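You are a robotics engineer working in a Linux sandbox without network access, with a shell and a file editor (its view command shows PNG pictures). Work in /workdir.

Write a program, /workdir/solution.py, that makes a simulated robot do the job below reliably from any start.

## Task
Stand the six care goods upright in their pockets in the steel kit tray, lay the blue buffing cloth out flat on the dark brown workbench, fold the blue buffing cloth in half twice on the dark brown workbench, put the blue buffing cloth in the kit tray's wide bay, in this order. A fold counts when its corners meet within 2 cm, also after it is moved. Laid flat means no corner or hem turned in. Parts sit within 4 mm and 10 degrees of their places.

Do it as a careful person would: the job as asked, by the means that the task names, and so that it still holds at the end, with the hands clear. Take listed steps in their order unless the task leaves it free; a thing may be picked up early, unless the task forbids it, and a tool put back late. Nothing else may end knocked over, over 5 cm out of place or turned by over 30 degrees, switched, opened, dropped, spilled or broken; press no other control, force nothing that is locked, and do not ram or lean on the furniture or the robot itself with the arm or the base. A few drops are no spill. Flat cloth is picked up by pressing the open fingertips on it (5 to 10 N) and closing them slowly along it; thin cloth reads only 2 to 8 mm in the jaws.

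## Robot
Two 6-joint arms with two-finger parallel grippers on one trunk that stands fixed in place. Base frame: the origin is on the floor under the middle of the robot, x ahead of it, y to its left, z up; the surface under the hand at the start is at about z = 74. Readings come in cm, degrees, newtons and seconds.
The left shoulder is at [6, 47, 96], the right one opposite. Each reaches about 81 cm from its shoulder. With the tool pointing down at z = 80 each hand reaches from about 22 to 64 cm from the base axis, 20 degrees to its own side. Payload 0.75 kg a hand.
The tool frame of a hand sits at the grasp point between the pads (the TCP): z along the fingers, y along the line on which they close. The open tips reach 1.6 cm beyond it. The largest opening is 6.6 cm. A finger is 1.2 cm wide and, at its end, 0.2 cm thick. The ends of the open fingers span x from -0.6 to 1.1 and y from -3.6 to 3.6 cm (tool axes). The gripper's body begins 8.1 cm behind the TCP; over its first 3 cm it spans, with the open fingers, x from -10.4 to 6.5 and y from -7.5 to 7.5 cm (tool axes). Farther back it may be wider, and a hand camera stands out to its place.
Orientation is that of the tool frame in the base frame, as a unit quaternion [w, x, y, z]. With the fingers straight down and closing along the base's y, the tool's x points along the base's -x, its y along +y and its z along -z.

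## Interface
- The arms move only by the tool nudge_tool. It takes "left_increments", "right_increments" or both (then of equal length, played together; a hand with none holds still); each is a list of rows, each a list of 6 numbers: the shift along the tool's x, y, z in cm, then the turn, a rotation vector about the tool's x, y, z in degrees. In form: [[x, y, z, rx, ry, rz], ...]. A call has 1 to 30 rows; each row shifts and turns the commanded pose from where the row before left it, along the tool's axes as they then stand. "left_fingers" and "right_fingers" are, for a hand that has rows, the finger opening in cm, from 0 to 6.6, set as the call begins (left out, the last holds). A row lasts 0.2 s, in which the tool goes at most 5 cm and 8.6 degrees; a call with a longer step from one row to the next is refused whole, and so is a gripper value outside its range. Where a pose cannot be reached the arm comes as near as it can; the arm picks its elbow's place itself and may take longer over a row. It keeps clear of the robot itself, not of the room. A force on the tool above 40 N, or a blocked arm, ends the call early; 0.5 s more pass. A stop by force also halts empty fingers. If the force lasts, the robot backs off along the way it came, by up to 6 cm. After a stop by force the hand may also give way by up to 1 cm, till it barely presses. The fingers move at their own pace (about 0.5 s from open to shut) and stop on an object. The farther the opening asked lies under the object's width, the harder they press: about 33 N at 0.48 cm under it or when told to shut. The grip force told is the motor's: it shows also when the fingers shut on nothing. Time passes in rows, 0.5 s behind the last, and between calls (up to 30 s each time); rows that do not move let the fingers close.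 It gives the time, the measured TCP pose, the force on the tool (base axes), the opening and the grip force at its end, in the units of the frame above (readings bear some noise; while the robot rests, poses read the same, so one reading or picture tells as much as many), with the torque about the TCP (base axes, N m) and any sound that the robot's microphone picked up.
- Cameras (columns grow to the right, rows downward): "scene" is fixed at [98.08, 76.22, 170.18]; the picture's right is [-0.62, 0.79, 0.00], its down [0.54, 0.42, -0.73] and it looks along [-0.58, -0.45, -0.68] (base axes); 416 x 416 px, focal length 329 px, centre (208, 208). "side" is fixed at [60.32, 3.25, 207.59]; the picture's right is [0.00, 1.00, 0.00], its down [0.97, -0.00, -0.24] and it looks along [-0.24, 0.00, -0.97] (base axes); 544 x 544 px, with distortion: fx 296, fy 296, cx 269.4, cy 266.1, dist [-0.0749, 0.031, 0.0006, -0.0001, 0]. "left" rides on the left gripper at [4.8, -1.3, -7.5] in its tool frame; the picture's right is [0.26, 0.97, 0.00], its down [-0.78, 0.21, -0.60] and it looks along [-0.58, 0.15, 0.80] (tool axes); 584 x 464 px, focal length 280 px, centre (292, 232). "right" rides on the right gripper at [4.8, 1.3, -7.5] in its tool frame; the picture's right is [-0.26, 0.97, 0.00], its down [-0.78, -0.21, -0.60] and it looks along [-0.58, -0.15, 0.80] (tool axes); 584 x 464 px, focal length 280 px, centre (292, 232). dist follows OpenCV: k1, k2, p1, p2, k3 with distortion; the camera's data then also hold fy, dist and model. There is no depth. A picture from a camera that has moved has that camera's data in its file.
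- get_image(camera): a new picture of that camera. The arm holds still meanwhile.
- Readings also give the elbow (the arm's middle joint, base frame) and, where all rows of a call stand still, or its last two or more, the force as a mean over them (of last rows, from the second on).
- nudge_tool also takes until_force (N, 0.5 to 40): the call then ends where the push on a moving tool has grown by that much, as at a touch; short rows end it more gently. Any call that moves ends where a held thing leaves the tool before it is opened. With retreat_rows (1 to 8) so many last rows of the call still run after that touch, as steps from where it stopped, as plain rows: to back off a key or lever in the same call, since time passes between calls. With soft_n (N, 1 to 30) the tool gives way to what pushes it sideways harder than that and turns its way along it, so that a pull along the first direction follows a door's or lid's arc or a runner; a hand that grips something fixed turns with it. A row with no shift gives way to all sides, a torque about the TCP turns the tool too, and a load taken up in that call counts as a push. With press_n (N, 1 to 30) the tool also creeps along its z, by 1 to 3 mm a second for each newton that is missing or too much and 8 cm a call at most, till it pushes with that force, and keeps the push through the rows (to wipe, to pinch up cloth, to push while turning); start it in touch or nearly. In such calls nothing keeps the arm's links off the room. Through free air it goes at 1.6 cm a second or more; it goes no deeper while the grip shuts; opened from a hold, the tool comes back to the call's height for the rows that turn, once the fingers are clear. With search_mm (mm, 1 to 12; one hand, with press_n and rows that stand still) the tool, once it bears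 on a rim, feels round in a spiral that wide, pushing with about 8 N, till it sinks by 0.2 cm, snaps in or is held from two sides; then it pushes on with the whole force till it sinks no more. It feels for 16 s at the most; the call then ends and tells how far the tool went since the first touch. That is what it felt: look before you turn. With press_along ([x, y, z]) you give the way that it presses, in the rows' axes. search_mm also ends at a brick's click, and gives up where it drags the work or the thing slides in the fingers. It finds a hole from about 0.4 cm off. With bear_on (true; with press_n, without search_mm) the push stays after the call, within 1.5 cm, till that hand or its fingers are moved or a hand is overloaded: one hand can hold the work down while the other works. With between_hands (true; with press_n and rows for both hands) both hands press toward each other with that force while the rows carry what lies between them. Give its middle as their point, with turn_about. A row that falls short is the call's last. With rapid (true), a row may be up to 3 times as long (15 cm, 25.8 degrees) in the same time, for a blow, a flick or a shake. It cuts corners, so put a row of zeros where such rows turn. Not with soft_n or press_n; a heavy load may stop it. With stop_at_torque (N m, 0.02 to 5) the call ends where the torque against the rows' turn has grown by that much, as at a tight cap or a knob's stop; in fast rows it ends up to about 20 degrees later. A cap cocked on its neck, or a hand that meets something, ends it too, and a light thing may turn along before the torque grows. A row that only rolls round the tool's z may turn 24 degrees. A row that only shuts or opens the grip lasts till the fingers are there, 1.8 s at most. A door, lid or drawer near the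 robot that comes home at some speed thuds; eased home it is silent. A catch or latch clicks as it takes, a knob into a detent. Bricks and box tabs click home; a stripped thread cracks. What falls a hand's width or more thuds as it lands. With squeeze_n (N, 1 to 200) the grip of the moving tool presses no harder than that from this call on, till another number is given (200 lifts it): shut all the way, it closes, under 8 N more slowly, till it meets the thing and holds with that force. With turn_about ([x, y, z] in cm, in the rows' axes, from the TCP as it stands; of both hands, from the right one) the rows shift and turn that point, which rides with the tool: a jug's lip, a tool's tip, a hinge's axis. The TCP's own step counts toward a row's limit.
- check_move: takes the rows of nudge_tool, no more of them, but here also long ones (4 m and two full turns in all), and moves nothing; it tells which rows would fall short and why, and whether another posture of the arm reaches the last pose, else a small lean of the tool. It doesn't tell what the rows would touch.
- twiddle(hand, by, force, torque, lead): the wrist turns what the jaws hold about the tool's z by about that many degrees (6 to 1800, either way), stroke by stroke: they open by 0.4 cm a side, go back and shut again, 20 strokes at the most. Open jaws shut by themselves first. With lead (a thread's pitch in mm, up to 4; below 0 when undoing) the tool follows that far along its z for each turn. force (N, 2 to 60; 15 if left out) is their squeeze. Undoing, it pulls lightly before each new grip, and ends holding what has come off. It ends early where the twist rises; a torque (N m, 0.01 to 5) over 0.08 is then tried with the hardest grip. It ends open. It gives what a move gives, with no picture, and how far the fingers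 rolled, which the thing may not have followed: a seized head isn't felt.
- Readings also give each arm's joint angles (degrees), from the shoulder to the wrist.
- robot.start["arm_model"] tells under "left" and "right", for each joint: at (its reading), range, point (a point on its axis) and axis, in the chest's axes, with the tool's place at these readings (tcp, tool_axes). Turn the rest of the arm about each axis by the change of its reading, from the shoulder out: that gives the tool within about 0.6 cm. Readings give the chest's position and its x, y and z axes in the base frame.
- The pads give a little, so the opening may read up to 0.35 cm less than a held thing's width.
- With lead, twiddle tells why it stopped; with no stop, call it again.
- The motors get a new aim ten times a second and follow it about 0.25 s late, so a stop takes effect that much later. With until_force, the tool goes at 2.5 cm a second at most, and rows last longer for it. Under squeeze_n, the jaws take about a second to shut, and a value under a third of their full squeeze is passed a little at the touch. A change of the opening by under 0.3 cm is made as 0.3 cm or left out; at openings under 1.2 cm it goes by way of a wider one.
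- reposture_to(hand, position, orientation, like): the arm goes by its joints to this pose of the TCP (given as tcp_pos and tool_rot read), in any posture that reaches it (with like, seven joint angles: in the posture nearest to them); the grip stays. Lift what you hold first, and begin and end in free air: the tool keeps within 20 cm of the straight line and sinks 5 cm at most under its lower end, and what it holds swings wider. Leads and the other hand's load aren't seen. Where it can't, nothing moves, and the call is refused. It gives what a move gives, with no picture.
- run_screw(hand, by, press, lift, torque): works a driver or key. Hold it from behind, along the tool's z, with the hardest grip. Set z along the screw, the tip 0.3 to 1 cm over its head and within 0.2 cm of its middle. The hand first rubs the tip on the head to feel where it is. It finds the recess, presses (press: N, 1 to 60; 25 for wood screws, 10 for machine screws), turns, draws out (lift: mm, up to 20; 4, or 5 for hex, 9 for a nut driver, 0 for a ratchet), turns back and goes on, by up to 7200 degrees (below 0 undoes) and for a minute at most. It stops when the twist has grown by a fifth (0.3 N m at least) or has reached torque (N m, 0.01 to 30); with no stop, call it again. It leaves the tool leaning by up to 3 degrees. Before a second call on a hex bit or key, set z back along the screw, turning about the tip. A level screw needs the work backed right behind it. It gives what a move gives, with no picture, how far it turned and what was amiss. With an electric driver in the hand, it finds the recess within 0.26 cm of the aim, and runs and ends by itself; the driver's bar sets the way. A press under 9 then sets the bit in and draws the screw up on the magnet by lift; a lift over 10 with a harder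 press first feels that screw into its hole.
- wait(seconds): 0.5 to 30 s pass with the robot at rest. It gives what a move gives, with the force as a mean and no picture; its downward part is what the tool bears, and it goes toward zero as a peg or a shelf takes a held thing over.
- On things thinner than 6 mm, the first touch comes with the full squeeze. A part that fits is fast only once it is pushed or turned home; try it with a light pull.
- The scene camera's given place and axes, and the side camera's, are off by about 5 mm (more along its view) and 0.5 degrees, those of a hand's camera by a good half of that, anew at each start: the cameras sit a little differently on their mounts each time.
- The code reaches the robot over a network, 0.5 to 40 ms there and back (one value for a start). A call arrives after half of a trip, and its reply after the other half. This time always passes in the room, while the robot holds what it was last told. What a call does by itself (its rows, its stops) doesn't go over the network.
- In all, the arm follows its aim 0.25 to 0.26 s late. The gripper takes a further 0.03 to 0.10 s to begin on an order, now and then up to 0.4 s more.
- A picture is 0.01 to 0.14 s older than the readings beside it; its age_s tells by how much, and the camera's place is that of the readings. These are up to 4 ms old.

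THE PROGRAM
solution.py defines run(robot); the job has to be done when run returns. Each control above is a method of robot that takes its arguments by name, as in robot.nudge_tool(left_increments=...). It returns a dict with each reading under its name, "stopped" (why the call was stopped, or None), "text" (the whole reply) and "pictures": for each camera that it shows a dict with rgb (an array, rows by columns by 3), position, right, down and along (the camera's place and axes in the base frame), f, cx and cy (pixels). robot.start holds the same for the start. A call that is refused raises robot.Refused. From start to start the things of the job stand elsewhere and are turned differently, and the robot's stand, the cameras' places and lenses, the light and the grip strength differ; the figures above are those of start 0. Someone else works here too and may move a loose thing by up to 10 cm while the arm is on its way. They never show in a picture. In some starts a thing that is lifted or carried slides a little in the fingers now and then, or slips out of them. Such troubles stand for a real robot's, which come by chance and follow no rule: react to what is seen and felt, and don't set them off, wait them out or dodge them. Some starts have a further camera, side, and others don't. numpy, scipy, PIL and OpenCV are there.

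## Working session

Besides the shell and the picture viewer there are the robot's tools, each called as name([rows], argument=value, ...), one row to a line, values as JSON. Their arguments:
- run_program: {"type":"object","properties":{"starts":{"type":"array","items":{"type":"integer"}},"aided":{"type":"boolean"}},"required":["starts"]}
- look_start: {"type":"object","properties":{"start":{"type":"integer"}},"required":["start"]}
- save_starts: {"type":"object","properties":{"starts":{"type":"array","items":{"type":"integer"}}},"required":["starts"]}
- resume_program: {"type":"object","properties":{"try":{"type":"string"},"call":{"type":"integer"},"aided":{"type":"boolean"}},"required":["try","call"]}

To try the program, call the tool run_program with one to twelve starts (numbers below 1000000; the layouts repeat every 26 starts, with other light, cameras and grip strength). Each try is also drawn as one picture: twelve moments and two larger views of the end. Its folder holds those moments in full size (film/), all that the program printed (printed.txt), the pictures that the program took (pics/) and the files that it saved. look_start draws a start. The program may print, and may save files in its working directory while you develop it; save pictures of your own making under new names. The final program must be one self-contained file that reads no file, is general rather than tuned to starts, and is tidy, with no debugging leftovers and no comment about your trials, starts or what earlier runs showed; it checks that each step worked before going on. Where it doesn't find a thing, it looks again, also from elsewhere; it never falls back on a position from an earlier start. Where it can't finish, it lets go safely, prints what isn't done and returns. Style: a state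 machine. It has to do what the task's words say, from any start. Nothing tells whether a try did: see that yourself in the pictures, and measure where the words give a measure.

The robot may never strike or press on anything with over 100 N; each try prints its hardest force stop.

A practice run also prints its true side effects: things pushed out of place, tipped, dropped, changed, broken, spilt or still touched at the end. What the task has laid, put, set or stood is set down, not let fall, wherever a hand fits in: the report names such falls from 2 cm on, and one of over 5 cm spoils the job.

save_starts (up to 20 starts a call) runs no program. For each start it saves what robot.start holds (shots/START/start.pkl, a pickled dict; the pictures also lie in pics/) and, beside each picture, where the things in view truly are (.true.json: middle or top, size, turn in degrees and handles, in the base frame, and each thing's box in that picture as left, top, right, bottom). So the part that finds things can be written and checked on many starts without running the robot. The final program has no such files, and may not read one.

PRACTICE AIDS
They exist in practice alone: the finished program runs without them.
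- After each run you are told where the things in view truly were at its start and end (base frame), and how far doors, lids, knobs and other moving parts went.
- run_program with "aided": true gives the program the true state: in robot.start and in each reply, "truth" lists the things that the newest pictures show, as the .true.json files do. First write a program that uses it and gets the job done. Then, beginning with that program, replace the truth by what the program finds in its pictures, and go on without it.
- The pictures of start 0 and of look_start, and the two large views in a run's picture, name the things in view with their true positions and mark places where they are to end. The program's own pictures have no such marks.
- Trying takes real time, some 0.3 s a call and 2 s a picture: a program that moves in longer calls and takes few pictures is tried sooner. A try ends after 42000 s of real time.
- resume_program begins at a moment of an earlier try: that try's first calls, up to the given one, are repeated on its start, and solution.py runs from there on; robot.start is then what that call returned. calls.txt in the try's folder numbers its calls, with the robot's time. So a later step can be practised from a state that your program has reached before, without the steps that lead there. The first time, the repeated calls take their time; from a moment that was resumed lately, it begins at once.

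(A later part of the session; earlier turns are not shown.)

```bash
cd /workdir && cat src/a_base.py src/b_cam.py
```

```text
import collections
import copy
import functools
import itertools

import cv2
import numpy as np
from scipy import ndimage, optimize, spatial
from scipy.spatial.transform import Rotation

UP = np.array([0.0, 0.0, 1.0])
BENCH = 74.0
TIP = 1.6
OPEN = 6.6


# ---------------------------------------------------------------- geometry

def vec(*values):
    return np.array(values, float)


def unit(v):
    v = np.asarray(v, float)
    return v / max(np.linalg.norm(v), 1e-9)


def norm(v):
    return float(np.linalg.norm(v))


def wrap(angle, period=360.0):
    return (angle + period / 2) % period - period / 2


def heading(v):
    return float(np.degrees(np.arctan2(v[1], v[0])))


def direction(angle):
    return vec(np.cos(np.radians(angle)), np.sin(np.radians(angle)), 0.0)


def turn(rotvec):
    """Rotation matrix of a rotation vector in degrees."""
    return cv2.Rodrigues(np.radians(np.asarray(rotvec, float)).reshape(3, 1))[0]


def turn_of(matrix):
    """Rotation vector in degrees of a rotation matrix."""
    return Rotation.from_matrix(matrix).as_rotvec(degrees=True)


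def about_z(angle):
    return turn([0.0, 0.0, angle])


def from_quaternion(q):
    return Rotation.from_quat([q[1], q[2], q[3], q[0]]).as_matrix()


def to_quaternion(matrix):
    x, y, z, w = Rotation.from_matrix(matrix).as_quat()
    return [float(w), float(x), float(y), float(z)]


def pointing_down(yaw, lean=0.0, lean_to=None):
    """Tool axes with the camera facing `yaw`, the fingers leaning by `lean` toward heading `lean_to`."""
    toward = direction(yaw if lean_to is None else lean_to)
    return turn(lean * np.cross(toward, UP)) @ about_z(yaw) @ np.diag([-1.0, 1.0, -1.0])


class Pose:
    """A rigid frame: position p and axes R (columns)."""

    def __init__(self, p, R):
        self.p = np.array(p, float)
        self.R = np.array(R, float)

    def __matmul__(self, other):
        return Pose(self.p + self.R @ other.p, self.R @ other.R)

    def inverse(self):
        return Pose(-self.R.T @ self.p, self.R.T)

    def apply(self, points):
        return np.asarray(points, float) @ self.R.T + self.p

    def local(self, points):
        return (np.asarray(points, float) - self.p) @ self.R

    def shifted(self, shift):
        return Pose(self.p + shift, self.R)

    def moved(self, twist):
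        """Shifted by twist[:3] and turned about its origin by twist[3:], in the base's axes."""
        return Pose(self.p + twist[:3], turn(twist[3:]) @ self.R)

    def twist_to(self, other):
        return np.concatenate([other.p - self.p, turn_of(other.R @ self.R.T)])

    def toward(self, other, share):
        return self.moved(share * self.twist_to(other))


class Kinematics:
    """One arm's six joints, from the model that the robot gives."""

    def __init__(self, model, chest):
        used = [i for i, axis in enumerate(model["axis"]) if norm(axis) > 0.5]
        self.used = used
        self.at = np.array(model["at"])[used]
        self.limits = np.array(model["range"])[used]
        self.points = chest.apply(np.array(model["point"])[used])
        self.axes = np.array([unit(chest.R @ model["axis"][i]) for i in used])
        tool_axes = Rotation.from_matrix(np.array(model["tool_axes"]).T).as_matrix()
        self.tool = chest @ Pose(model["tcp"], tool_axes)
        self.shoulder = self.points[1]
        wrist = self.points[4] + self.axes[4] * ((self.points[5] - self.points[4]) @ self.axes[4])
        self.wrist = self.tool.local(wrist)
        self.upper, self.fore = self.points[2] - self.shoulder, wrist - self.points[2]

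    def chain(self, q):
        """The tool's pose and each joint's point and axis at joint angles q."""
        R, p = np.eye(3), np.zeros(3)
        points, axes = np.empty((6, 3)), np.empty((6, 3))
        for i in range(6):
            points[i], axes[i] = R @ self.points[i] + p, R @ self.axes[i]
            step = turn(axes[i] * (q[i] - self.at[i]))
            R, p = step @ R, step @ (p - points[i]) + points[i]
        return Pose(p, R) @ self.tool, points, axes

    def forward(self, q):
        return self.chain(q)[0]

    def jacobian(self, q):
        """The tool's pose, and its shift (cm) and turn (degrees) for a degree of each joint."""
        tool, points, axes = self.chain(q)
        return tool, np.vstack([np.radians(np.cross(axes, tool.p - points)).T, axes.T])

    def inverse(self, pose, seed):
        """Joint angles near `seed` that reach `pose`, or None."""
        q = np.array(seed, float)
        for _ in range(40):
            tool, jacobian = self.jacobian(q)
            miss = tool.twist_to(pose)
            if np.abs(miss).max() < 0.002:
                return q
            step = np.linalg.solve(jacobian.T @ jacobian + 1e-5 * np.eye(6), jacobian.T @ miss)
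            q += step * min(1.0, 25.0 / np.abs(step).max())
        return None

    def solve(self, pose, seed):
        """Joint angles for `pose` with the elbow up and the wrist bent down, the roll nearest to the seed's."""
        reach = pose.apply(self.wrist) - self.shoulder
        upper, fore = norm(self.upper), norm(self.fore)
        if not 12 < norm(reach) < upper + fore - 0.05:
            return None
        climb = lambda v: np.degrees(np.arctan2(v[2], v[:2] @ unit(self.fore[:2])))
        rise = np.degrees(np.arctan2(reach[2], norm(reach[:2])))
        at_shoulder = np.degrees(np.arccos((upper ** 2 + reach @ reach - fore ** 2) / (2 * upper * norm(reach))))
        bend = np.degrees(np.arccos((reach @ reach - upper ** 2 - fore ** 2) / (2 * upper * fore)))
        q = self.at + vec(wrap(heading(reach) - heading(self.fore)) * np.sign(self.axes[0][2]),
                          climb(self.upper) - rise - at_shoulder,
                          bend - climb(self.upper) + climb(self.fore), 0, 0, 0)
        q[3] = 0.0
        _, _, axes = self.chain(q)
        forward = axes[3] * np.sign(axes[3] @ reach)
        under = np.cross(axes[2], forward)
        fingers = pose.R[:, 2]
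        q[3] = np.degrees(np.arctan2(fingers @ np.cross(axes[3], under), fingers @ under))
        q[4] = np.degrees(np.arccos(np.clip(fingers @ forward, -1, 1)))
        tool, _, axes = self.chain(q)
        q[5] = seed[5] + wrap(q[5] + turn_of(pose.R @ tool.R.T) @ axes[5] - seed[5])
        return self.inverse(pose, q)


# ---------------------------------------------------------------- pictures

# Ranges of log(red / green), log(blue / green) and log brightness, each relative to the bench.
COLOURS = {"bench": ((-0.09, 0.09), (-0.09, 0.08), (-0.7, 0.55)),
           "red": ((0.55, 9), (-0.4, 0.3), (-9, 9)),
           "yellow": ((0.0, 0.45), (-9, -0.68), (-9, 9)),
           "green": ((-9, -0.27), (-0.8, -0.12), (-9, 9)),
           "pink": ((0.18, 0.55), (0.06, 0.4), (-9, 9)),
           "orange": ((0.31, 0.62), (-0.7, -0.22), (-9, 9)),
           "wood": ((0.08, 0.34), (-0.62, -0.22), (-9, 9)),
           "cream": ((-0.11, 0.1), (-0.32, -0.07), (0.3, 9)),
           "white": ((-0.18, 0.1), (-0.07, 0.16), (0.15, 9)),
           "blue": ((-9, -0.15), (0.14, 9), (-9, 9))}


class View:
    """A picture with its camera's pose (x right, y down, z along) and lens."""

    def __init__(self, picture):
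        self.rgb = np.ascontiguousarray(picture["rgb"][:, :, :3], np.uint8)
        axes = np.column_stack([picture["right"], picture["down"], picture["along"]])
        self.pose = Pose(picture["position"], Rotation.from_matrix(axes).as_matrix())
        self.focal = vec(picture["f"], picture.get("fy", picture["f"]))
        self.centre = vec(picture["cx"], picture["cy"]) - 0.5
        self.dist = np.array(picture["dist"], float) if "dist" in picture else None
        self.size = vec(self.rgb.shape[1], self.rgb.shape[0])
        self.hidden = np.zeros(self.rgb.shape[:2], np.uint8)
        self.smooth = cv2.GaussianBlur(self.rgb.astype(np.float32), (0, 0), 0.7) + 8
        self.shade = np.log(self.smooth.mean(2))
        red, green, blue = cv2.split(np.log(self.smooth))
        self.tint = np.dstack([red - green, blue - green, self.shade])
        clipped = 0.3 * np.clip((self.smooth - 245) / 12, 0, 1) * (self.smooth.min(2, keepdims=True) < 220)
        self.tint_bounds = [self.tint - np.dstack([clipped[..., 1], clipped[..., 1], 0 * self.shade]),
                            self.tint + np.dstack([clipped[..., 0], clipped[..., 2], 0 * self.shade])]
        self.bench_tint = vec(0.06, -0.02, 4.15)
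        self.likenesses = {}
        self.blockers = []

    def likeness(self, colour):
        """How much each pixel looks like a colour, from 0 to 1."""
        if colour not in self.likenesses:
            low, high = (np.array(COLOURS[colour]).T + self.bench_tint).astype(np.float32)
            least, most = self.tint_bounds
            inside = np.minimum(most - low, high - least) / np.float32((0.08, 0.08, 0.3))
            self.likenesses[colour] = np.clip(inside.min(2) + 0.5, 0, 1)
        return self.likenesses[colour]

    def measure_bench(self):
        """The bench's tint in this picture, or None if little of it shows."""
        pixels = self.project(Chart((30, -25), (58, 25), 1.0).points(BENCH))
        tints = sample(self.tint, pixels)[self.shows(pixels)]
        tints = tints[(np.abs(tints - vec(0.06, -0.02, 4.15)) < (0.17, 0.17, 0.7)).all(1)]
        return np.median(tints, axis=0) if len(tints) > 200 else None

    def pixels(self, local):
        """Pixels of points given in the camera's frame."""
        flat = local[..., :2] / np.maximum(local[..., 2:], 0.2)
        if self.dist is not None:
            k1, k2, p1, p2, k3 = self.dist
            flat = np.clip(flat, -1.5, 1.5)
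            x, y = flat[..., 0], flat[..., 1]
            r2 = x * x + y * y
            gain = 1 + r2 * (k1 + r2 * (k2 + r2 * k3))
            flat = np.stack([x * gain + 2 * p1 * x * y + p2 * (r2 + 2 * x * x),
                             y * gain + 2 * p2 * x * y + p1 * (r2 + 2 * y * y)], -1)
        return np.clip(flat * self.focal + self.centre, -2e4, 2e4)

    def project(self, points):
        return self.pixels(self.pose.local(points))

    def rays(self, pixels):
        flat = (np.asarray(pixels, float).reshape(-1, 2) - self.centre) / self.focal
        if self.dist is not None:
            flat = cv2.undistortPoints(flat[:, None], np.eye(3), self.dist)[:, 0]
        return np.column_stack([flat, np.ones(len(flat))]) @ self.pose.R.T

    def on_level(self, pixels, z):
        """Where the pixels' rays meet the level plane at height z."""
        rays = self.rays(pixels)
        return self.pose.p + rays * ((z - self.pose.p[2]) / np.minimum(rays[:, 2], -1e-3))[:, None]

    def frames(self, pixels, margin=2):
        return ((pixels >= margin) & (pixels <= self.size - 1 - margin)).all(-1)

    def shows(self, pixels, margin=2):
        """Which pixels lie in the picture and behind nothing that is known to be in the way."""
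        index = np.clip(np.round(pixels), 0, self.size - 1).astype(int)
        return self.frames(pixels, margin) & (self.hidden[index[..., 1], index[..., 0]] == 0)

    def outline(self, points, grow=0):
        """Mask of the convex hull of the points."""
        mask = np.zeros(self.rgb.shape[:2], np.uint8)
        local = self.pose.local(points)
        if (local[:, 2] > 0.2).any():
            hull = cv2.convexHull(np.round(self.pixels(local)).astype(np.int32))
            cv2.fillConvexPoly(mask, hull, 1)
            if grow:
                cv2.polylines(mask, [hull], True, 1, 2 * grow)
        return mask

    def hide(self, points, grow=3):
        """Note a convex body that stands in the way."""
        self.hidden = self.hidden | self.outline(points, grow)
        self.blockers = self.blockers + [spatial.ConvexHull(points).equations]

    def covered(self, points):
        """Which points lie behind one of the bodies that are known to be in the way."""
        covered = np.zeros(len(points), bool)
        for faces in self.blockers:
            outside = faces[:, :3] @ self.pose.p + faces[:, 3]
            rate = (points - self.pose.p) @ faces[:, :3].T + 1e-9
            enters = np.where(rate < 0, -outside / rate, 0).max(1)
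            covered |= enters < np.where(rate > 0, -outside / rate, 1).min(1).clip(None, 1)
        return covered

    def normals(self, points, tangents, outward):
        """Pixels of edge points, and the edges' unit normals in the picture on the side of `outward`."""
        pixels = self.project(points)
        along = self.project(points + 0.05 * tangents) - pixels
        normals = np.column_stack([-along[:, 1], along[:, 0]])
        side = ((self.project(points + 0.05 * outward) - pixels) * normals).sum(1)
        return pixels, normals * (np.sign(side) / (np.linalg.norm(normals, axis=1) + 1e-9))[:, None]


class Chart:
    """A level raster in some frame: columns along its x, rows along its y."""

    def __init__(self, low, high, cell, frame=None):
        self.low, self.cell = np.array(low, float), cell
        self.frame = frame or Pose(np.zeros(3), np.eye(3))
        self.xy = np.stack(np.meshgrid(np.arange(low[0], high[0], cell), np.arange(low[1], high[1], cell)), -1)
        self.shape = self.xy.shape[:2]

    def points(self, z):
        return self.frame.apply(np.dstack([self.xy, np.full(self.shape, z)]))

    def cells(self, points):
        return (np.asarray(points, float)[..., :2] - self.low) / self.cell

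    def places(self, cells):
        return self.low + np.asarray(cells, float) * self.cell

    def polygon(self, points):
        mask = np.zeros(self.shape, np.uint8)
        return cv2.fillPoly(mask, [np.round(self.cells(points) * 16).astype(np.int32)], 1, shift=4)


def sample(image, pixels):
    """Values of an image at an array of pixels, interpolated."""
    pixels = np.asarray(pixels, np.float32)
    grid = pixels.reshape(-1, pixels.shape[-2], 2)
    values = cv2.remap(image, grid, None, cv2.INTER_LINEAR, borderMode=cv2.BORDER_CONSTANT)
    return values.reshape(pixels.shape[:-1] + image.shape[2:])


def profiles(image, pixels, normals, reach):
    """Values across edges at half-pixel steps, averaged a little along them."""
    steps = np.arange(-reach, reach + 0.01, 0.5)
    across = pixels[:, None] + steps[None, :, None] * normals[:, None]
    along = normals[:, None, ::-1] * vec(1, -1)
    return steps, sum(sample(image, across + k * along) for k in (-1, 0, 1)) / 3


def peaks(steps, strength, least, ample, weights=None):
    """For each row, the offset of its clearest peak near the middle, and whether it has one."""
    inner = strength[:, 1:-1]
    is_peak = (inner >= strength[:, :-2]) & (inner > strength[:, 2:]) & (inner > least)
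    score = np.where(is_peak, np.minimum(inner, ample) * np.exp(-0.5 * (steps[1:-1] / steps[-1]) ** 2), 0)
    around = np.clip(score.argmax(1)[:, None] + 1 + np.arange(-3, 4), 0, len(steps) - 1)
    share = np.take_along_axis(np.maximum(strength if weights is None else weights, 0), around, 1) ** 2
    return (share * steps[around]).sum(1) / (share.sum(1) + 1e-12), score.max(1) > 0


def robust_fit(misses, start, sureness, rounds=4):
    """Minimise misses(x), scaled to unit noise, under a prior of zero mean and information `sureness`.

    Returns x, the misses at x and the information that they carry."""
    x = np.array(start, float)
    for _ in range(rounds):
        miss = misses(x)
        slope = np.column_stack([(misses(x + step) - miss) / 0.01 for step in 0.01 * np.eye(len(x))])
        weighted = slope.T / (1 + miss ** 2)
        information = weighted @ slope
        x -= np.linalg.solve(information + sureness, weighted @ miss + sureness @ x)
    return x, misses(x), information


def spread(*deviations):
    """Information matrix of independent errors."""
    return np.diag(1.0 / np.array(deviations, float) ** 2)
```

```bash
cd /workdir && cat src/c_arm.py
```

```text
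# ---------------------------------------------------------------- arms

class Trouble(Exception):
    """A step did not go as planned; the job looks again and decides anew."""


class Slip(Trouble):
    """A call ended early: what was held left the hand, or the hand met something."""


def box_points(xs, ys, zs):
    return np.array([(x, y, z) for x in xs for y in ys for z in zs], float)


def finger_points(side, opening):
    """Corners of one finger in the tool frame."""
    sections = ((TIP, -0.25, 0.95, 0.0, 0.2), (-3.1, -1.85, 1.9, 0.3, 2.2), (-5.9, -2.8, 2.7, 0.3, 2.4))
    return np.vstack([box_points((x0, x1), (side * (opening / 2 + y0), side * (opening / 2 + y1)), (z,))
                      for z, x0, x1, y0, y1 in sections])


GRIPPER = np.vstack([finger_points(-1, OPEN), finger_points(1, OPEN),
                     box_points((-10.4, 6.5), (-7.5, 7.5), (-8.1, -11.1))])


def finger_edges(opening):
    """Points on the fingertips' outline as the hand's camera sees it: points, tangents, outward directions."""
    rows = []
    for side in (-1, 1):
        y = opening / 2 + 0.013
        for start, along, length, outward in (
                (vec(0.855, side * y, TIP), vec(-1, 0, 0), 1.015, vec(0, -side, 0)),
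                (vec(-0.16, side * y, TIP), vec(-0.341, side * 0.089, -1), 4.5, vec(0, -side, 0)),
                (vec(0.855, side * (y + 0.153), TIP), vec(0.202, side * 0.427, -1), 3.5, vec(1, 0, 0))):
            rows += [(start + along * length * share, unit(along), outward) for share in np.linspace(0.15, 0.85, 14)]
    return [np.array(column) for column in zip(*rows)]


class Arm:
    """One arm: where it is read, where it truly is, and what to command to bring it somewhere.

    `errors` are the calibrated faults of the chain from the base to the camera: six joint offsets,
    the last link's shift and turn, and the base's shift and tilt."""

    ERROR_SPREAD = vec(1.2, 0.8, 0.5, 3, 3, 3, 0.3, 0.3, 0.4, 0.35, 0.35, 0.35, 0.9, 0.9, 0.4, 0.7, 0.7)
    JOINT_MARGIN = vec(5, 0.7, 5, 5, 5, 5)
    JOINT_PLAY = vec(0.08, 0.08, 0.08, 0.2, 0.25, 0.3)

    def __init__(self, side, start):
        self.side = side
        self.sign = 1 if side == "left" else -1
        chest = Pose(start["chest position"], Rotation.from_matrix(np.array(start["chest axes"]).T).as_matrix())
        self.model = Kinematics(start["arm_model"][side], chest)
        self.shoulder = self.model.shoulder
        self.note(start)
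        self.given_mount = self.read.inverse() @ View(start["pictures"][side]).pose
        self.mount = self.given_mount
        self.errors = np.zeros(len(self.ERROR_SPREAD))
        self.command, self.aim, self.goal = self.read, self.q.copy(), self.q.copy()
        self.drift = np.zeros(6)
        self.give = np.column_stack([(0, 0.16, 0.19, 0.5, 0.5, 0), (0.24, 0.55, 0.45, 0.17, 0.15, 0.23)])
        self.give_doubt = [np.diag(vec(sag, 0.15) ** 2) for sag in (0.01, 0.04, 0.04, 0.3, 0.3, 0.01)]

    def note(self, reply):
        self.read = Pose(reply[self.side + "_tcp_pos"], from_quaternion(reply[self.side + "_tool_rot"]))
        joints = np.array(reply[self.side + "_joint angles"])[self.model.used]
        finer = self.model.inverse(self.read, joints)
        self.q = finer if finer is not None and np.abs(finer - joints).max() < 0.5 else joints
        self.force = np.array(reply[self.side + "_wrist_force"], float)
        self.opening = reply[self.side + "_opening"]
        self.grip = reply[self.side + "_gripper_force"]

    # true poses

    def base_fault(self, errors):
        tilt = turn([errors[15], errors[16], 0.0])
        return Pose(errors[12:15] + self.shoulder - tilt @ self.shoulder, tilt)

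    def camera_at(self, q, errors=None):
        """The camera's true pose at joint readings q, and its twist for a unit of each error."""
        errors = self.errors if errors is None else errors
        tool, points, axes = self.model.chain(q + errors[:6])
        camera = tool @ self.given_mount.moved(errors[6:12])
        spin = lambda axes, about: np.vstack([np.radians(np.cross(axes, camera.p - about)).T, axes.T])
        slide = lambda axes: np.vstack([axes.T, np.zeros((3, 3))])
        slope = np.hstack([spin(axes, points), slide(tool.R.T), spin(tool.R.T, camera.p),
                           slide(np.eye(3)), spin(np.eye(3)[:2], self.shoulder)])
        return self.base_fault(errors) @ camera, slope

    def last_link(self):
        return self.given_mount.moved(self.errors[6:12]) @ self.mount.inverse()

    def tool_at(self, q):
        return self.base_fault(self.errors) @ self.model.forward(q + self.errors[:6]) @ self.last_link()

    @property
    def tool(self):
        return self.tool_at(self.q)

    def joints_for(self, pose, seed=None):
        """Joint readings at which the tool truly stands at `pose`, or None if that is out of easy reach."""
        plain = self.base_fault(self.errors).inverse() @ pose @ self.last_link().inverse()
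        q = self.model.solve(plain, (self.goal if seed is None else seed) + self.errors[:6])
        if q is None:
            return None
        q = q - self.errors[:6]
        low, high = self.model.limits.T + np.outer((1, -1), self.JOINT_MARGIN)
        easy = (q > low).all() and (q < high).all() and q[2] > 18 and q[4] > 8 and abs(q[3]) < 110
        return q if easy else None

    def viewpoints(self, point, distances, clear=85.0):
        """Joints at which the camera looks at a point from behind the fingers, the nearest and steepest first."""
        outward = heading(point - self.shoulder)
        for distance, yaw, lean in itertools.product(distances, (0, -50, 50, -100, 100), (0, 12, 24, -15)):
            R = pointing_down(outward + yaw, lean)
            tool = Pose(point - R @ self.mount.apply(distance * unit((0, -0.28, 1))), R)
            q = self.joints_for(tool, np.zeros(6))
            if q is not None and tool.apply(GRIPPER)[:, 2].min() > clear and tool.p[0] > 22:
                yield q

    # sag and friction

    def loads(self, q):
        """Rough gravity torque on each joint."""
        tool, points, axes = self.model.chain(q)
        masses = ((0.8, (points[1] + points[2]) / 2, 1), (0.6, (points[2] + points[4]) / 2, 2),
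                  (0.9, points[4] + (tool.p - points[4]) * 0.42 - tool.R[:, 0], 5))
        torque = np.zeros(6)
        for mass, centre, last in masses:
            lever = np.cross(centre - points[:last + 1], UP)
            torque[:last + 1] -= 0.0981 * mass * (lever * axes[:last + 1]).sum(1)
        return torque

    def aim_for(self, q, drift):
        """Joint command that brings the joints to q, when they last moved the way of `drift` (-1 to 1)."""
        return q - self.give[:, 0] * self.loads(q) + self.give[:, 1] * drift

    def learn_give(self, moved):
        """Refine sag and friction from where the joints came to rest in free air."""
        loads = self.loads(self.q)
        for i in np.flatnonzero(moved & (np.abs(self.drift) > 0.95)):
            feature = vec(loads[i], -self.drift[i])
            doubt = self.give_doubt[i]
            gain = doubt @ feature / (feature @ doubt @ feature + 0.25 ** 2)
            self.give[i] += gain * np.clip(self.q[i] - self.aim[i] - self.give[i] @ feature, -0.8, 0.8)
            self.give_doubt[i] = doubt - np.outer(gain, feature @ doubt)

    def row_to(self, aim):
        """The row that takes the command to the joint aim."""
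        pose = self.model.forward(aim)
        step = self.command.inverse() @ pose
        self.command, self.aim = pose, aim
        return [float(v) for v in (*step.p, *turn_of(step.R))]

    def rows_along(self, joints):
        rows = []
        for q in joints:
            self.drift = np.clip(self.drift + (q - self.goal) / 0.15, -1, 1)
            self.goal = q
            rows.append(self.row_to(self.aim_for(q, self.drift)))
        return rows

    def line(self, poses, step, count=None, seed=None):
        """Joints along straight lines from the present goal through the poses, or None."""
        q = self.goal if seed is None else seed
        here, joints = self.tool_at(q), []
        for pose in poses:
            pieces = count or self.pieces(here, pose, step)
            for share in np.arange(1, pieces + 1) / pieces:
                q, before = self.joints_for(here.toward(pose, share), q), q
                if q is None or np.abs(q - before).max() > 40:
                    return None
                joints.append(q)
            here = pose
        return joints

    @staticmethod
    def pieces(here, there, step):
        twist = here.twist_to(there)
        return max(1, int(np.ceil(max(norm(twist[:3]) / step, norm(twist[3:]) / min(7.0, 3.5 * step)))))

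    def sweep(self, q, seed=None):
        """Joints along a straight line in joint space, in steps that a row allows."""
        start = self.goal if seed is None else seed
        probes = [self.model.forward(start + (q - start) * share) for share in np.linspace(0, 1, 7)]
        count = 6 * max(norm(a.twist_to(b)[:3]) / 3.8 for a, b in zip(probes, probes[1:]))
        count = int(np.ceil(max(count, 6 * max(norm(a.twist_to(b)[3:]) / 7 for a, b in zip(probes, probes[1:])), 1)))
        return [start + (q - start) * share for share in np.arange(1, count + 1) / count]


class Body:
    """The robot: moves of one or both arms, grips and pictures."""

    def __init__(self, robot):
        self.robot = robot
        self.left, self.right = Arm("left", robot.start), Arm("right", robot.start)
        self.arms = (self.left, self.right)
        self.fixed_cameras = [name for name in ("side", "scene") if name in robot.start["pictures"]]
        self.bench_tints = {}

    def other(self, arm):
        return self.right if arm is self.left else self.left

    def note(self, reply):
        for arm in self.arms:
            arm.note(reply)

    def synchronise(self, arm, lift=0.0):
        """Make the command a known pose again, close to where the arm stands."""
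        for rise in (lift, lift + 1.5, lift + 4.0):
            q = arm.model.inverse(arm.read.shifted(rise * UP), arm.q)
            if q is None:
                continue
            aim = arm.aim_for(q, np.zeros(6))
            pose = arm.model.forward(aim)
            like = np.insert(aim, 2, 0.0).tolist()
            try:
                self.note(self.robot.reposture_to(hand=arm.side, position=pose.p.tolist(),
                                                  orientation=to_quaternion(pose.R), like=like))
            except self.robot.Refused:
                continue
            arm.command, arm.aim, arm.goal, arm.drift = pose, aim, q, np.zeros(6)
            return
        arm.goal, arm.drift = arm.q.copy(), np.zeros(6)
        arm.aim = arm.aim_for(arm.q, arm.drift)
        arm.command = arm.model.forward(arm.aim)

    def send(self, rows, fingers=None, **options):
        """Play rows, given for each arm, together; raises Slip if a call ends early."""
        length = max(len(own) for own in rows.values())
        for first in range(0, length, 30):
            call = dict(options)
            for arm, own in rows.items():
                call[arm.side + "_increments"] = (own + [[0.0] * 6] * (length - len(own)))[first:first + 30]
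                if fingers is not None:
                    call[arm.side + "_fingers"] = float(fingers)
            try:
                reply = self.robot.nudge_tool(**call)
                self.note(reply)
                stopped = reply["stopped"]
            except self.robot.Refused as refusal:
                stopped = str(refusal)
            if stopped:
                for arm in rows:
                    self.synchronise(arm, 0.5)
                raise Slip(stopped)

    def follow(self, joints, fingers=None, free=True):
        """Take each arm along its list of joint readings."""
        before = {arm: arm.q for arm in joints}
        self.send({arm: arm.rows_along(path) for arm, path in joints.items()}, fingers)
        if free:
            for arm in joints:
                arm.learn_give(np.abs(arm.q - before[arm]) > 1.5)

    def move(self, arm, poses, step=3.0, fingers=None, free=True):
        """Take the tool along straight lines through the poses."""
        joints = arm.line(poses, step)
        if joints is None:
            raise Trouble("the %s hand cannot go there" % arm.side)
        self.follow({arm: joints}, fingers, free)

    def move_both(self, poses, step=3.0, fingers=None, free=True):
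        """Take several tools along straight lines through their poses, in step with each other."""
        joints = {arm: [arm.goal] for arm in poses}
        for stage in zip(*poses.values()):
            count = max(arm.pieces(arm.tool_at(joints[arm][-1]), pose, step) for arm, pose in zip(poses, stage))
            for arm, pose in zip(poses, stage):
                part = arm.line([pose], step, count, joints[arm][-1])
                if part is None:
                    raise Trouble("the %s hand cannot go there" % arm.side)
                joints[arm] += part
        self.follow({arm: path[1:] for arm, path in joints.items()}, fingers, free)

    def travel(self, arm, q, clear=87.0, fingers=None):
        """Swing the arm by its joints to q, raising it on the way so that the gripper stays above `clear`."""
        lowest = lambda joints: arm.tool_at(joints).apply(GRIPPER)[:, 2].min()
        clear = min(clear, lowest(arm.goal) - 0.3, lowest(q) - 0.3)
        for raised in (0, 6, 12, 18, 26, 36):
            middle = (arm.goal + q) / 2 - vec(0, raised, 0, 0, 0, 0)
            path = arm.sweep(middle) + arm.sweep(q, middle) if raised else arm.sweep(q)
            if min(lowest(joints) for joints in path) >= clear:
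                break
        self.follow({arm: path}, fingers)

    def park(self, arm):
        """Take the hand up and out to its own side."""
        pose = Pose(vec(24, 66 * arm.sign, 106), pointing_down(45 * arm.sign))
        if norm(arm.tool.p - pose.p) > 5:
            self.rise(arm)
            self.travel(arm, arm.joints_for(pose, np.zeros(6)))

    def rise(self, arm, clear=85.0):
        """Lift the hand straight up until the whole gripper is above `clear`."""
        tool = arm.tool_at(arm.goal)
        lacking = clear - tool.apply(GRIPPER)[:, 2].min()
        if lacking > 0.5:
            joints = arm.line([tool.shifted(lacking * UP)], 2.5) or arm.sweep(arm.goal - vec(0, lacking * 1.2, 0, 0, 0, 0))
            self.follow({arm: joints}, free=False)

    def settle(self, arms, tolerance, tries=4):
        """Work against friction until each tool is within `tolerance` of its goal."""
        for _ in range(tries):
            rows = {}
            for arm in arms:
                miss = arm.goal - arm.q
                if norm(arm.tool.apply([0, 0, 3]) - arm.tool_at(arm.goal).apply([0, 0, 3])) > tolerance:
                    turned = (np.abs(miss) > 0.12) & (miss * arm.drift < 0)
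                    wanted = np.where(turned, np.sign(miss), arm.drift)
                    aim = arm.aim + np.clip(miss, -3, 3) * 0.9 + 0.6 * arm.give[:, 1] * (wanted - arm.drift)
                    arm.drift = wanted
                    rows[arm] = [arm.row_to(aim)]
            if not rows:
                return
            self.send(rows)

    def fingers(self, arms, opening, **options):
        """Open or shut the fingers, with the joints eased first so that the jolt does not move them on."""
        for arm in arms:
            arm.drift = np.zeros(6)
        self.send({arm: [arm.row_to(arm.aim_for(arm.goal, arm.drift))] for arm in arms})
        self.send({arm: [[0.0] * 6] for arm in arms}, opening, **options)

    def wait(self, seconds):
        self.note(self.robot.wait(seconds=seconds))

    def picture(self, camera):
        view = View(self.robot.get_image(camera=camera)["pictures"][camera])
        tints = self.bench_tints.setdefault(camera, [])
        if len(tints) < 12:
            tints += [tint for tint in [view.measure_bench()] if tint is not None]
        if tints:
            view.bench_tint = np.median(tints, axis=0)
        return view

    def look(self, arm):
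        """A picture from a hand's camera at its calibrated pose, with the fingers masked."""
        view = self.picture(arm.side)
        view.q = arm.q.copy()
        view.pose = arm.camera_at(arm.q)[0]
        tool = arm.tool
        for side in (-1, 1):
            view.hide(tool.apply(finger_points(side, arm.opening)), 18 if arm.mount is arm.given_mount else 6)
        return view


def fit_mount(arm, views):
    """The camera's true place on the gripper, from the open fingers' outline in several pictures."""
    view = copy.copy(views[0])
    brightest = np.percentile([v.shade for v in views], 80, axis=0).astype(np.float32)
    points, tangents, outward = finger_edges(OPEN)
    fault = np.zeros(6)
    for reach in (24, 14, 8, 4, 3):
        view.pose = arm.given_mount.moved(fault)
        pixels, normals = view.normals(points, tangents, outward)
        steps, values = profiles(brightest, pixels, normals, reach + 1)
        offsets, found = peaks(steps[1:-1], values[:, 2:] - values[:, :-2], 0.05, 0.4, np.diff(np.exp(values))[:, 1:])
        edges = pixels + offsets[:, None] * normals

        def misses(x):
            seen = view.pixels(arm.given_mount.moved(x).local(points))
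            return ((seen - edges) * normals).sum(1)[found] / (reach / 4)

        fault = robust_fit(misses, fault, spread(0.3, 0.3, 0.4, 0.3, 0.3, 0.3))[0]
    return arm.given_mount.moved(fault)
```

```bash
cd /workdir && cat src/f_plan.py
```

```text
# ---------------------------------------------------------------- what stands where, and how to move it

BIN_TOP, HEAP_TOP = 86.0, 80.0
PLATE_FRONT, PLATE_TOP = 18.3, 84.0


@functools.lru_cache(maxsize=None)
def gripper_cloud(opening):
    """Points all over the gripper and the wrist, in the tool frame."""
    parts = [box_points(np.linspace(-10.4, 6.5, 12), np.linspace(-7.5, 7.5, 11), (-8.1,)),
             box_points((-10.4, 6.5), np.linspace(-7.5, 7.5, 11), (-9.6, -11.1)),
             round_points(*[(4.5, z) for z in (-14, -17, -20, -23)])[::3]]
    for side in (-1, 1):
        sections = finger_points(side, opening).reshape(3, 4, 3)
        for a, b in zip(sections, sections[1:]):
            corners = np.linspace(a, b, 8)
            parts += [corners.reshape(-1, 3), ((corners[:, :2] + corners[:, 2:]) / 2).reshape(-1, 3)]
    return np.vstack(parts)


def distance_chart(mask):
    """For each cell of the bench's chart, the distance in cm to the nearest cell of the mask."""
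    return np.minimum(cv2.distanceTransform((~mask).astype(np.uint8), cv2.DIST_L2, 3) * BENCH_CHART.cell, 99)


def on_chart(chart, points):
    """Values of a chart of the bench under the points."""
    index = np.clip(np.round(BENCH_CHART.cells(points)), 0, np.array(BENCH_CHART.shape[::-1]) - 1).astype(int)
    return chart[index[..., 1], index[..., 0]]


class World:
    """What is known to stand on the bench."""

    def __init__(self, tray):
        self.tray, self.tray_doubt = tray, np.zeros((3, 3))
        self.things = []
        self.bare = np.zeros(BENCH_CHART.shape, bool)
        self.to_bin = self.to_cloth = distance_chart(self.bare)

    def chart(self, views):
        """Note where the bench is bare, and where the bin and the cloth are."""
        self.bare = np.any([bench_grain(view)[1] > 0 for view in views], axis=0)
        points = BENCH_CHART.points(BENCH)

        def covered_by(colour):
            seen = np.any([(sample(view.likeness(colour), view.project(points)) > 0.5) & view.shows(view.project(points))
                           for view in views], axis=0)
            return cv2.morphologyEx((seen & ~self.bare).astype(np.uint8), cv2.MORPH_OPEN, np.ones((7, 7), np.uint8)) > 0

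        self.to_bin = distance_chart(covered_by("orange")) - 2.5
        self.to_cloth = distance_chart(covered_by("blue") & (ndimage.binary_fill_holes(
            cv2.morphologyEx(self.bare.astype(np.uint8), cv2.MORPH_CLOSE, np.ones((25, 25), np.uint8)))))

    def tray_touched(self, by=1.0):
        self.tray_doubt = self.tray_doubt + np.diag((by * vec(0.3, 0.3, 1.0)) ** 2)

    def move_tray(self, tray):
        for thing in self.things:
            if thing.pocket is not None:
                thing.pose = tray @ self.tray.inverse() @ thing.pose
        self.tray = tray

    def track_tray(self, view):
        """Fit a hand's view to the tray, and move the tray by its likely share of the misfit.

        Returns the tray as it stands relative to that camera and how unsure its pockets' place is, or None."""
        view, read = copy.copy(view), view.pose
        for thing in self.things:
            if thing.pocket is not None:
                view.hide(thing.points, 4)
        goods = np.max([view.likeness(colour) for colour in ("red", "yellow", "green", "pink", "blue")], axis=0) > 0.7
        view.hidden = view.hidden | cv2.dilate(cv2.erode(goods.astype(np.uint8), np.ones((5, 5))), np.ones((15, 15)))
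        lever = -np.column_stack([np.eye(6)[:, :2], np.append(np.radians(np.cross(UP, read.p - self.tray.p)), UP)])
        scatter = np.linalg.inv(spread(0.2, 0.2, 0.15, 0.4, 0.4, 0.4)) + lever @ self.tray_doubt @ lever.T
        fits = []
        for shift in [np.zeros(3)] + [0.6 * direction(angle) for angle in range(0, 360, 60)]:
            view.pose = read
            share, information = fit_view(view, self.tray.shifted(shift), np.linalg.inv(scatter), (12, 8, 5, 3, 3))
            fits.append((share - 0.05 * norm(shift), shift, view.pose, information))
            if share > 0.85:
                break
        share, shift, pose, information = max(fits, key=lambda fit: fit[0])
        P('  tray share %.2f' % share, len(fits), len(visible_edges(view, self.tray)[0]), shift, read.twist_to(pose))
        if share < 0.68:
            return None
        seen = read @ pose.inverse() @ self.tray.shifted(shift)
        x, y, yaw = self.tray_doubt @ lever.T @ np.linalg.solve(scatter, read.twist_to(pose))
        noise = np.linalg.inv(information + 1e-3 * np.eye(6))
        self.tray_doubt = self.tray_doubt - self.tray_doubt @ lever.T @ np.linalg.solve(scatter + noise, lever @ self.tray_doubt)
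        self.move_tray(self.tray.moved(vec(x + shift[0], y + shift[1], 0, 0, 0, yaw)))
        swing = np.hstack([np.eye(3), np.radians(np.cross(np.eye(3), seen.apply((STRIP, 0, FOAM)) - read.p)).T])[:2]
        return seen, np.sqrt(np.trace(swing @ np.linalg.inv(np.linalg.inv(scatter) + information) @ swing.T))

    @staticmethod
    def on_bench(point):
        return 14 < point[0] < 88 and -60 < point[1] < 84

    def level_at(self, point):
        """The height of the surface under a point."""
        x, y, _ = self.tray.local(point)
        return BENCH if abs(x) > TRAY_HALF[0] or abs(y) > TRAY_HALF[1] else FOAM if x < STRIP_EDGE else FLOOR

    def pocket_pose(self, number, yaw=0.0):
        return Pose(np.append(POCKETS[number][1], FLOOR), about_z(yaw))

    def in_pocket(self, number):
        return Thing(KINDS[POCKETS[number][0]], self.tray @ self.pocket_pose(number), number)

    def gaps(self, points, without=None):
        """The least distance of the points from each thing that is in the way."""
        local = self.tray.local(points)
        walls = np.maximum(np.abs((np.abs(local[:, :2]) - TRAY_HALF + 0.2).max(1)) - 0.2, local[:, 2] - RIM)
        foam = solid_distances(local - vec(STRIP, 0, BENCH), vec(3.55, 12, FOAM - BENCH))
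        gaps = [points[:, 2] - BENCH, walls, foam, np.maximum(points[:, 0] - PLATE_FRONT, points[:, 2] - PLATE_TOP),
                np.maximum(on_chart(self.to_bin, points), points[:, 2] - BIN_TOP),
                np.maximum(on_chart(self.to_cloth, points), points[:, 2] - HEAP_TOP) + 0.3]
        return np.array([gap.min() for gap in gaps + [t.distances(points) for t in self.things if t is not without]])

    def carrying_path(self, start, end, cloud, without):
        """Poses from start to end, each as low as lets the cloud pass over everything."""
        twist = start.twist_to(end)
        shares = np.linspace(0, 1, int(max(norm(twist[:3]) / 1.5, norm(twist[3:]) / 8)) + 3)
        poses, rises = [start.toward(end, share) for share in shares], []
        for pose in poses:
            points = pose.apply(cloud)
            rises.append(next((rise for rise in range(14) if self.gaps(points + rise * UP, without).min() > 1.0), 14))
        rises = ndimage.maximum_filter1d(rises, 3)
        steps = np.abs(np.subtract.outer(range(len(poses)), range(len(poses))))
        return [pose.shifted(rise * UP) for pose, rise in zip(poses, (rises - 1.2 * steps).max(1))]


def entry_poses(kind, way, steepness):
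    """Poses that take a thing into its pocket, relative to its seat: tilted, it dips the corner that lies
    toward heading `way` in, leans it against the walls there, and rights itself along them."""
    toward = np.sign(direction(way).round(3)) if kind.symmetry else direction(way)
    corner = toward * kind.size / 2
    slope = steepness * toward * np.minimum((0.6 if kind.symmetry else 0.8) / kind.size, 0.27)
    dip = 0.6 * steepness
    poses = []
    for tilt, inward, depth in ((1, -0.25, -0.7), (1, -0.25, dip), (1, 0.22, dip), (0, 0.18, 1.0)):
        R = turn(tilt * np.degrees(np.arctan(norm(slope))) * np.cross(UP, unit(slope)))
        poses.append(Pose(corner - R @ corner + inward * toward + (FOAM - FLOOR - depth) * UP, R))
    return poses


class Transfer:
    """One way to move a thing: with which arm and grasp (the tool in the thing's frame), and where to.

    Fingers that close `askew` to the thing's faces turn it by that much."""

    def __init__(self, arm, thing, tool, width, askew):
        self.arm, self.thing, self.width, self.askew = arm, thing, width, askew
        self.approach = thing.pose.inverse() @ tool
        self.grasp = Pose(thing.pose.p, about_z(askew) @ thing.pose.R).inverse() @ tool
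        self.wide, self.loose = min(OPEN, width + 2.6 + abs(askew) / 15), min(OPEN, width + 0.8)
        self.target = self.pocket = self.joints = None
        self.cost = 0.0

    def standoff(self, tool):
        """The tool lifted until its fingertips are above the thing."""
        points = (tool @ self.grasp.inverse()).apply(self.thing.kind.points)
        return tool.shifted((points[:, 2].max() + 1.5 - tool.apply(finger_points(1, 0))[:, 2].min()) * UP)

    def way_in(self):
        """The tool high above the thing, just above it, and at the grasp."""
        tool = self.thing.pose @ self.approach
        standoff = self.standoff(tool)
        return standoff.shifted(max(85 - standoff.apply(GRIPPER)[:, 2].min(), 0) * UP), standoff, tool

    def viewpoint(self, blank):
        """Joints near the way in from which the hand's camera sees the whole thing."""
        arm, view = self.arm, copy.copy(blank)
        for q in itertools.chain([arm.joints_for(self.way_in()[0], self.joints)], arm.viewpoints(self.thing.middle, (23, 27, 32, 38))):
            if q is not None:
                view.pose = arm.camera_at(q)[0]
                if view.frames(view.project(self.thing.points), 25).all():
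                    return q
        raise Trouble("the %s cannot be seen from nearby" % self.thing.kind.name)

    def station(self, world, tool, opening, headroom=8):
        """Joints and cost of having the hand at a pose, or None where it cannot come or does not fit."""
        q = self.arm.joints_for(tool, np.zeros(6))
        if q is None or abs(q[5]) > 160 or self.arm.joints_for(tool.shifted(headroom * UP), q) is None:
            return None
        gaps = world.gaps(tool.apply(gripper_cloud(opening)), self.thing)
        if gaps.min() < 0.12:
            return None
        strain = 0.1 * max(30 - q[2], 0) + 0.1 * max(22 - q[4], 0) + 0.5 * max(q[1] - 65, 0)
        return q, 3 * (np.maximum(1.3 - gaps, 0) ** 2).sum() + strain

    def path(self, world, start, end, held):
        cloud = np.vstack([gripper_cloud(self.width), held.apply(self.thing.kind.points[::2])])
        return world.carrying_path(start, end, cloud, self.thing)

    def to(self, world, target, pocket=None):
        """This transfer ending at a target pose, or None."""
        station = self.station(world, target @ self.grasp, self.loose if pocket is not None else self.wide)
        if station is None:
            return None
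        transfer = copy.copy(self)
        transfer.target, transfer.pocket = target, pocket
        transfer.cost += station[1] + norm(turn_of(target.R @ self.thing.pose.R.T)) / 150
        return transfer

    def entries(self, world, held):
        """The ways into the pocket that the hand has room for, the best first."""
        kind, found = self.thing.kind, []
        for way, steepness in itertools.product(range(45, 405, 90 if kind.symmetry else 45), (1.0, 0.7, 0.4)):
            poses = entry_poses(kind, way, steepness)
            stations = [self.station(world, self.target @ pose @ held.inverse(), self.width, 0) for pose in poses]
            if all(stations):
                found.append((max(cost for _, cost in stations) + 12 * (1 - steepness), poses))
        return [poses for _, poses in sorted(found, key=lambda entry: entry[0])]

    def passable(self, world):
        start, end = (tool.shifted(3.2 * UP) for tool in (self.thing.pose @ self.approach, self.target @ self.grasp))
        return self.arm.line(self.path(world, start, end, self.grasp.inverse()), 3.0, seed=self.joints) is not None


def grasps(world, arm, thing, leans, askews=(0,), stretch=0.0):
    """The transfers that can take a thing up as it stands or lies, the easiest first.

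    At a `stretch` of 1 the fingertips take it high up and at its near end."""
    kind, axes = thing.kind, thing.pose.R
    if not kind.symmetry and abs(axes[2, 2]) > 0.7:
        outward = heading(thing.middle - arm.shoulder)
        closings, askews = [(outward + yaw, kind.size[0]) for yaw in range(0, 360, 15)], (0,)
    else:
        level = [(np.cross(axes[:, 2], UP), kind.size[0])] if not kind.symmetry else \
            [(axes[:, i], kind.size[i]) for i in (0, 1) if abs(axes[2, i]) < 0.4]
        closings = [(heading(axis) + side, width) for axis, width in level for side in (-90, 90)]
    found = []
    for (yaw, width), lean, askew in itertools.product(closings, leans, askews):
        if askew and width > 3:
            continue
        pad = thing.pose.apply(kind.grip * UP) if thing.upright else thing.middle
        pad[2] = max(pad[2], thing.points[:, 2].min() + 1.6)
        R = pointing_down(yaw + askew, lean)
        length = np.abs(direction(yaw) @ axes) @ kind.size if kind.symmetry else 0.0
        nearer = max(length / 2 - 1.0 - 0.3 * width * abs(np.tan(np.radians(askew))), 0)
        pad += stretch * ((kind.high_grip - kind.grip) * UP * thing.upright - nearer * direction(yaw) - 0.35 * R[:, 2])
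        tool = Pose(pad - R @ PAD, R)
        transfer = Transfer(arm, thing, tool, width, askew)
        station = transfer.station(world, tool, transfer.wide)
        if station is not None:
            transfer.joints, transfer.lean = station[0], lean
            transfer.cost = station[1] + abs(lean) / 12 + abs(askew) / 5 + 3.0 * (width > 5.2) + abs(station[0][5]) / 200
            found.append(transfer)
    return sorted(found, key=lambda transfer: transfer.cost)


def cheapest(world, transfers):
    ranked = sorted((transfer for transfer in transfers if transfer), key=lambda transfer: transfer.cost)
    return next((transfer for transfer in ranked[:12] if transfer.passable(world)), None)


def plan_stowing(world, arm, thing):
    """A transfer that takes a standing thing straight to a free pocket of its kind, or None."""
    taken = [other.pocket for other in world.things if other is not thing]
    pockets = [n for n, pocket in enumerate(POCKETS) if pocket[0] == thing.kind.name and n not in taken]
    if not thing.upright:
        return None
    return cheapest(world, [grasp.to(world, world.tray @ world.pocket_pose(n, yaw), n)
                            for grasp in grasps(world, arm, thing, (0, 10, 20))[:8] for n in pockets
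                            for yaw in range(0, 360, thing.kind.symmetry or 45)])


def free_spots(world, thing, home, limit):
    """Places on the bench with room for a thing and within `limit` of `home`, the handiest first."""
    roomy = distance_chart(~ndimage.binary_closing(world.bare, iterations=4))
    spots = []
    for xy in box_points(np.arange(28, 78, 2.0), np.arange(-25, 72, 2.0), (0,))[:, :2]:
        reach, way = norm(xy - home), norm(xy - thing.middle[:2])
        if reach < limit:
            gap = world.gaps(np.append(xy, BENCH + 2)[None], thing)[1:].min()
            room = min(gap, on_chart(roomy, xy) + 2)
            if room > 6 or (way < 7 and gap > 4.5):
                spots.append((max(reach - 53, 0) + max(28 - reach, 0) + 0.5 * max(10 - room, 0) + way / 15, xy))
    return [xy for _, xy in sorted(spots, key=lambda spot: spot[0])]


def plan_standing(world, options, home, limit=np.inf):
    """A transfer with one of these grasps that stands their thing on the bench near `home`, or None."""
    thing = options[0].thing
    upended = np.eye(3) if thing.pose.R[2, 2] > -0.5 else turn((0, 90, 0))
    for xy in free_spots(world, thing, home, limit)[:120]:
        transfer = cheapest(world, [
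            grasp.to(world, resting(thing.kind, about_z(yaw + heading(thing.pose.R[:, 0])) @ upended, xy).pose)
            for grasp in options if norm(xy - grasp.arm.shoulder[:2]) < 76 for yaw in range(0, 360, 15)])
        if transfer:
            return transfer
    return None


def plan_staging(world, arms, thing, stretch):
    """A transfer that stands a thing where the left hand takes it more easily, or None."""
    home = arms[0].shoulder[:2]
    options = [grasp for arm in arms
               for grasp in grasps(world, arm, thing, (-45, -30, 0, 15, 25, 30, 35, 40, 44, 48, 51, 54, 57, 60),
                                   (0, -15, 15, -28, 28, -38, 38) if thing.upright else (0,), stretch)[:6 if thing.upright else 16]]
    limit = max(norm(thing.middle[:2] - home) - 1.5, 56) if thing.upright else np.inf
    return plan_standing(world, options, home, limit) if options else None


def plan_next(world, arms, things):
    """The next transfer: straight into a pocket if that can be done, else to a better place on the bench."""
    nearest = sorted(things, key=lambda thing: norm(thing.middle - arms[0].shoulder))
    lowest = sorted(nearest, key=lambda thing: thing.kind.size[2])
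    plans = itertools.chain((plan_stowing(world, arms[0], thing) for thing in lowest),
                            (plan_staging(world, arms, thing, stretch) for stretch in (0, 0.5, 1) for thing in nearest))
    return next((plan for plan in plans if plan), None)
```

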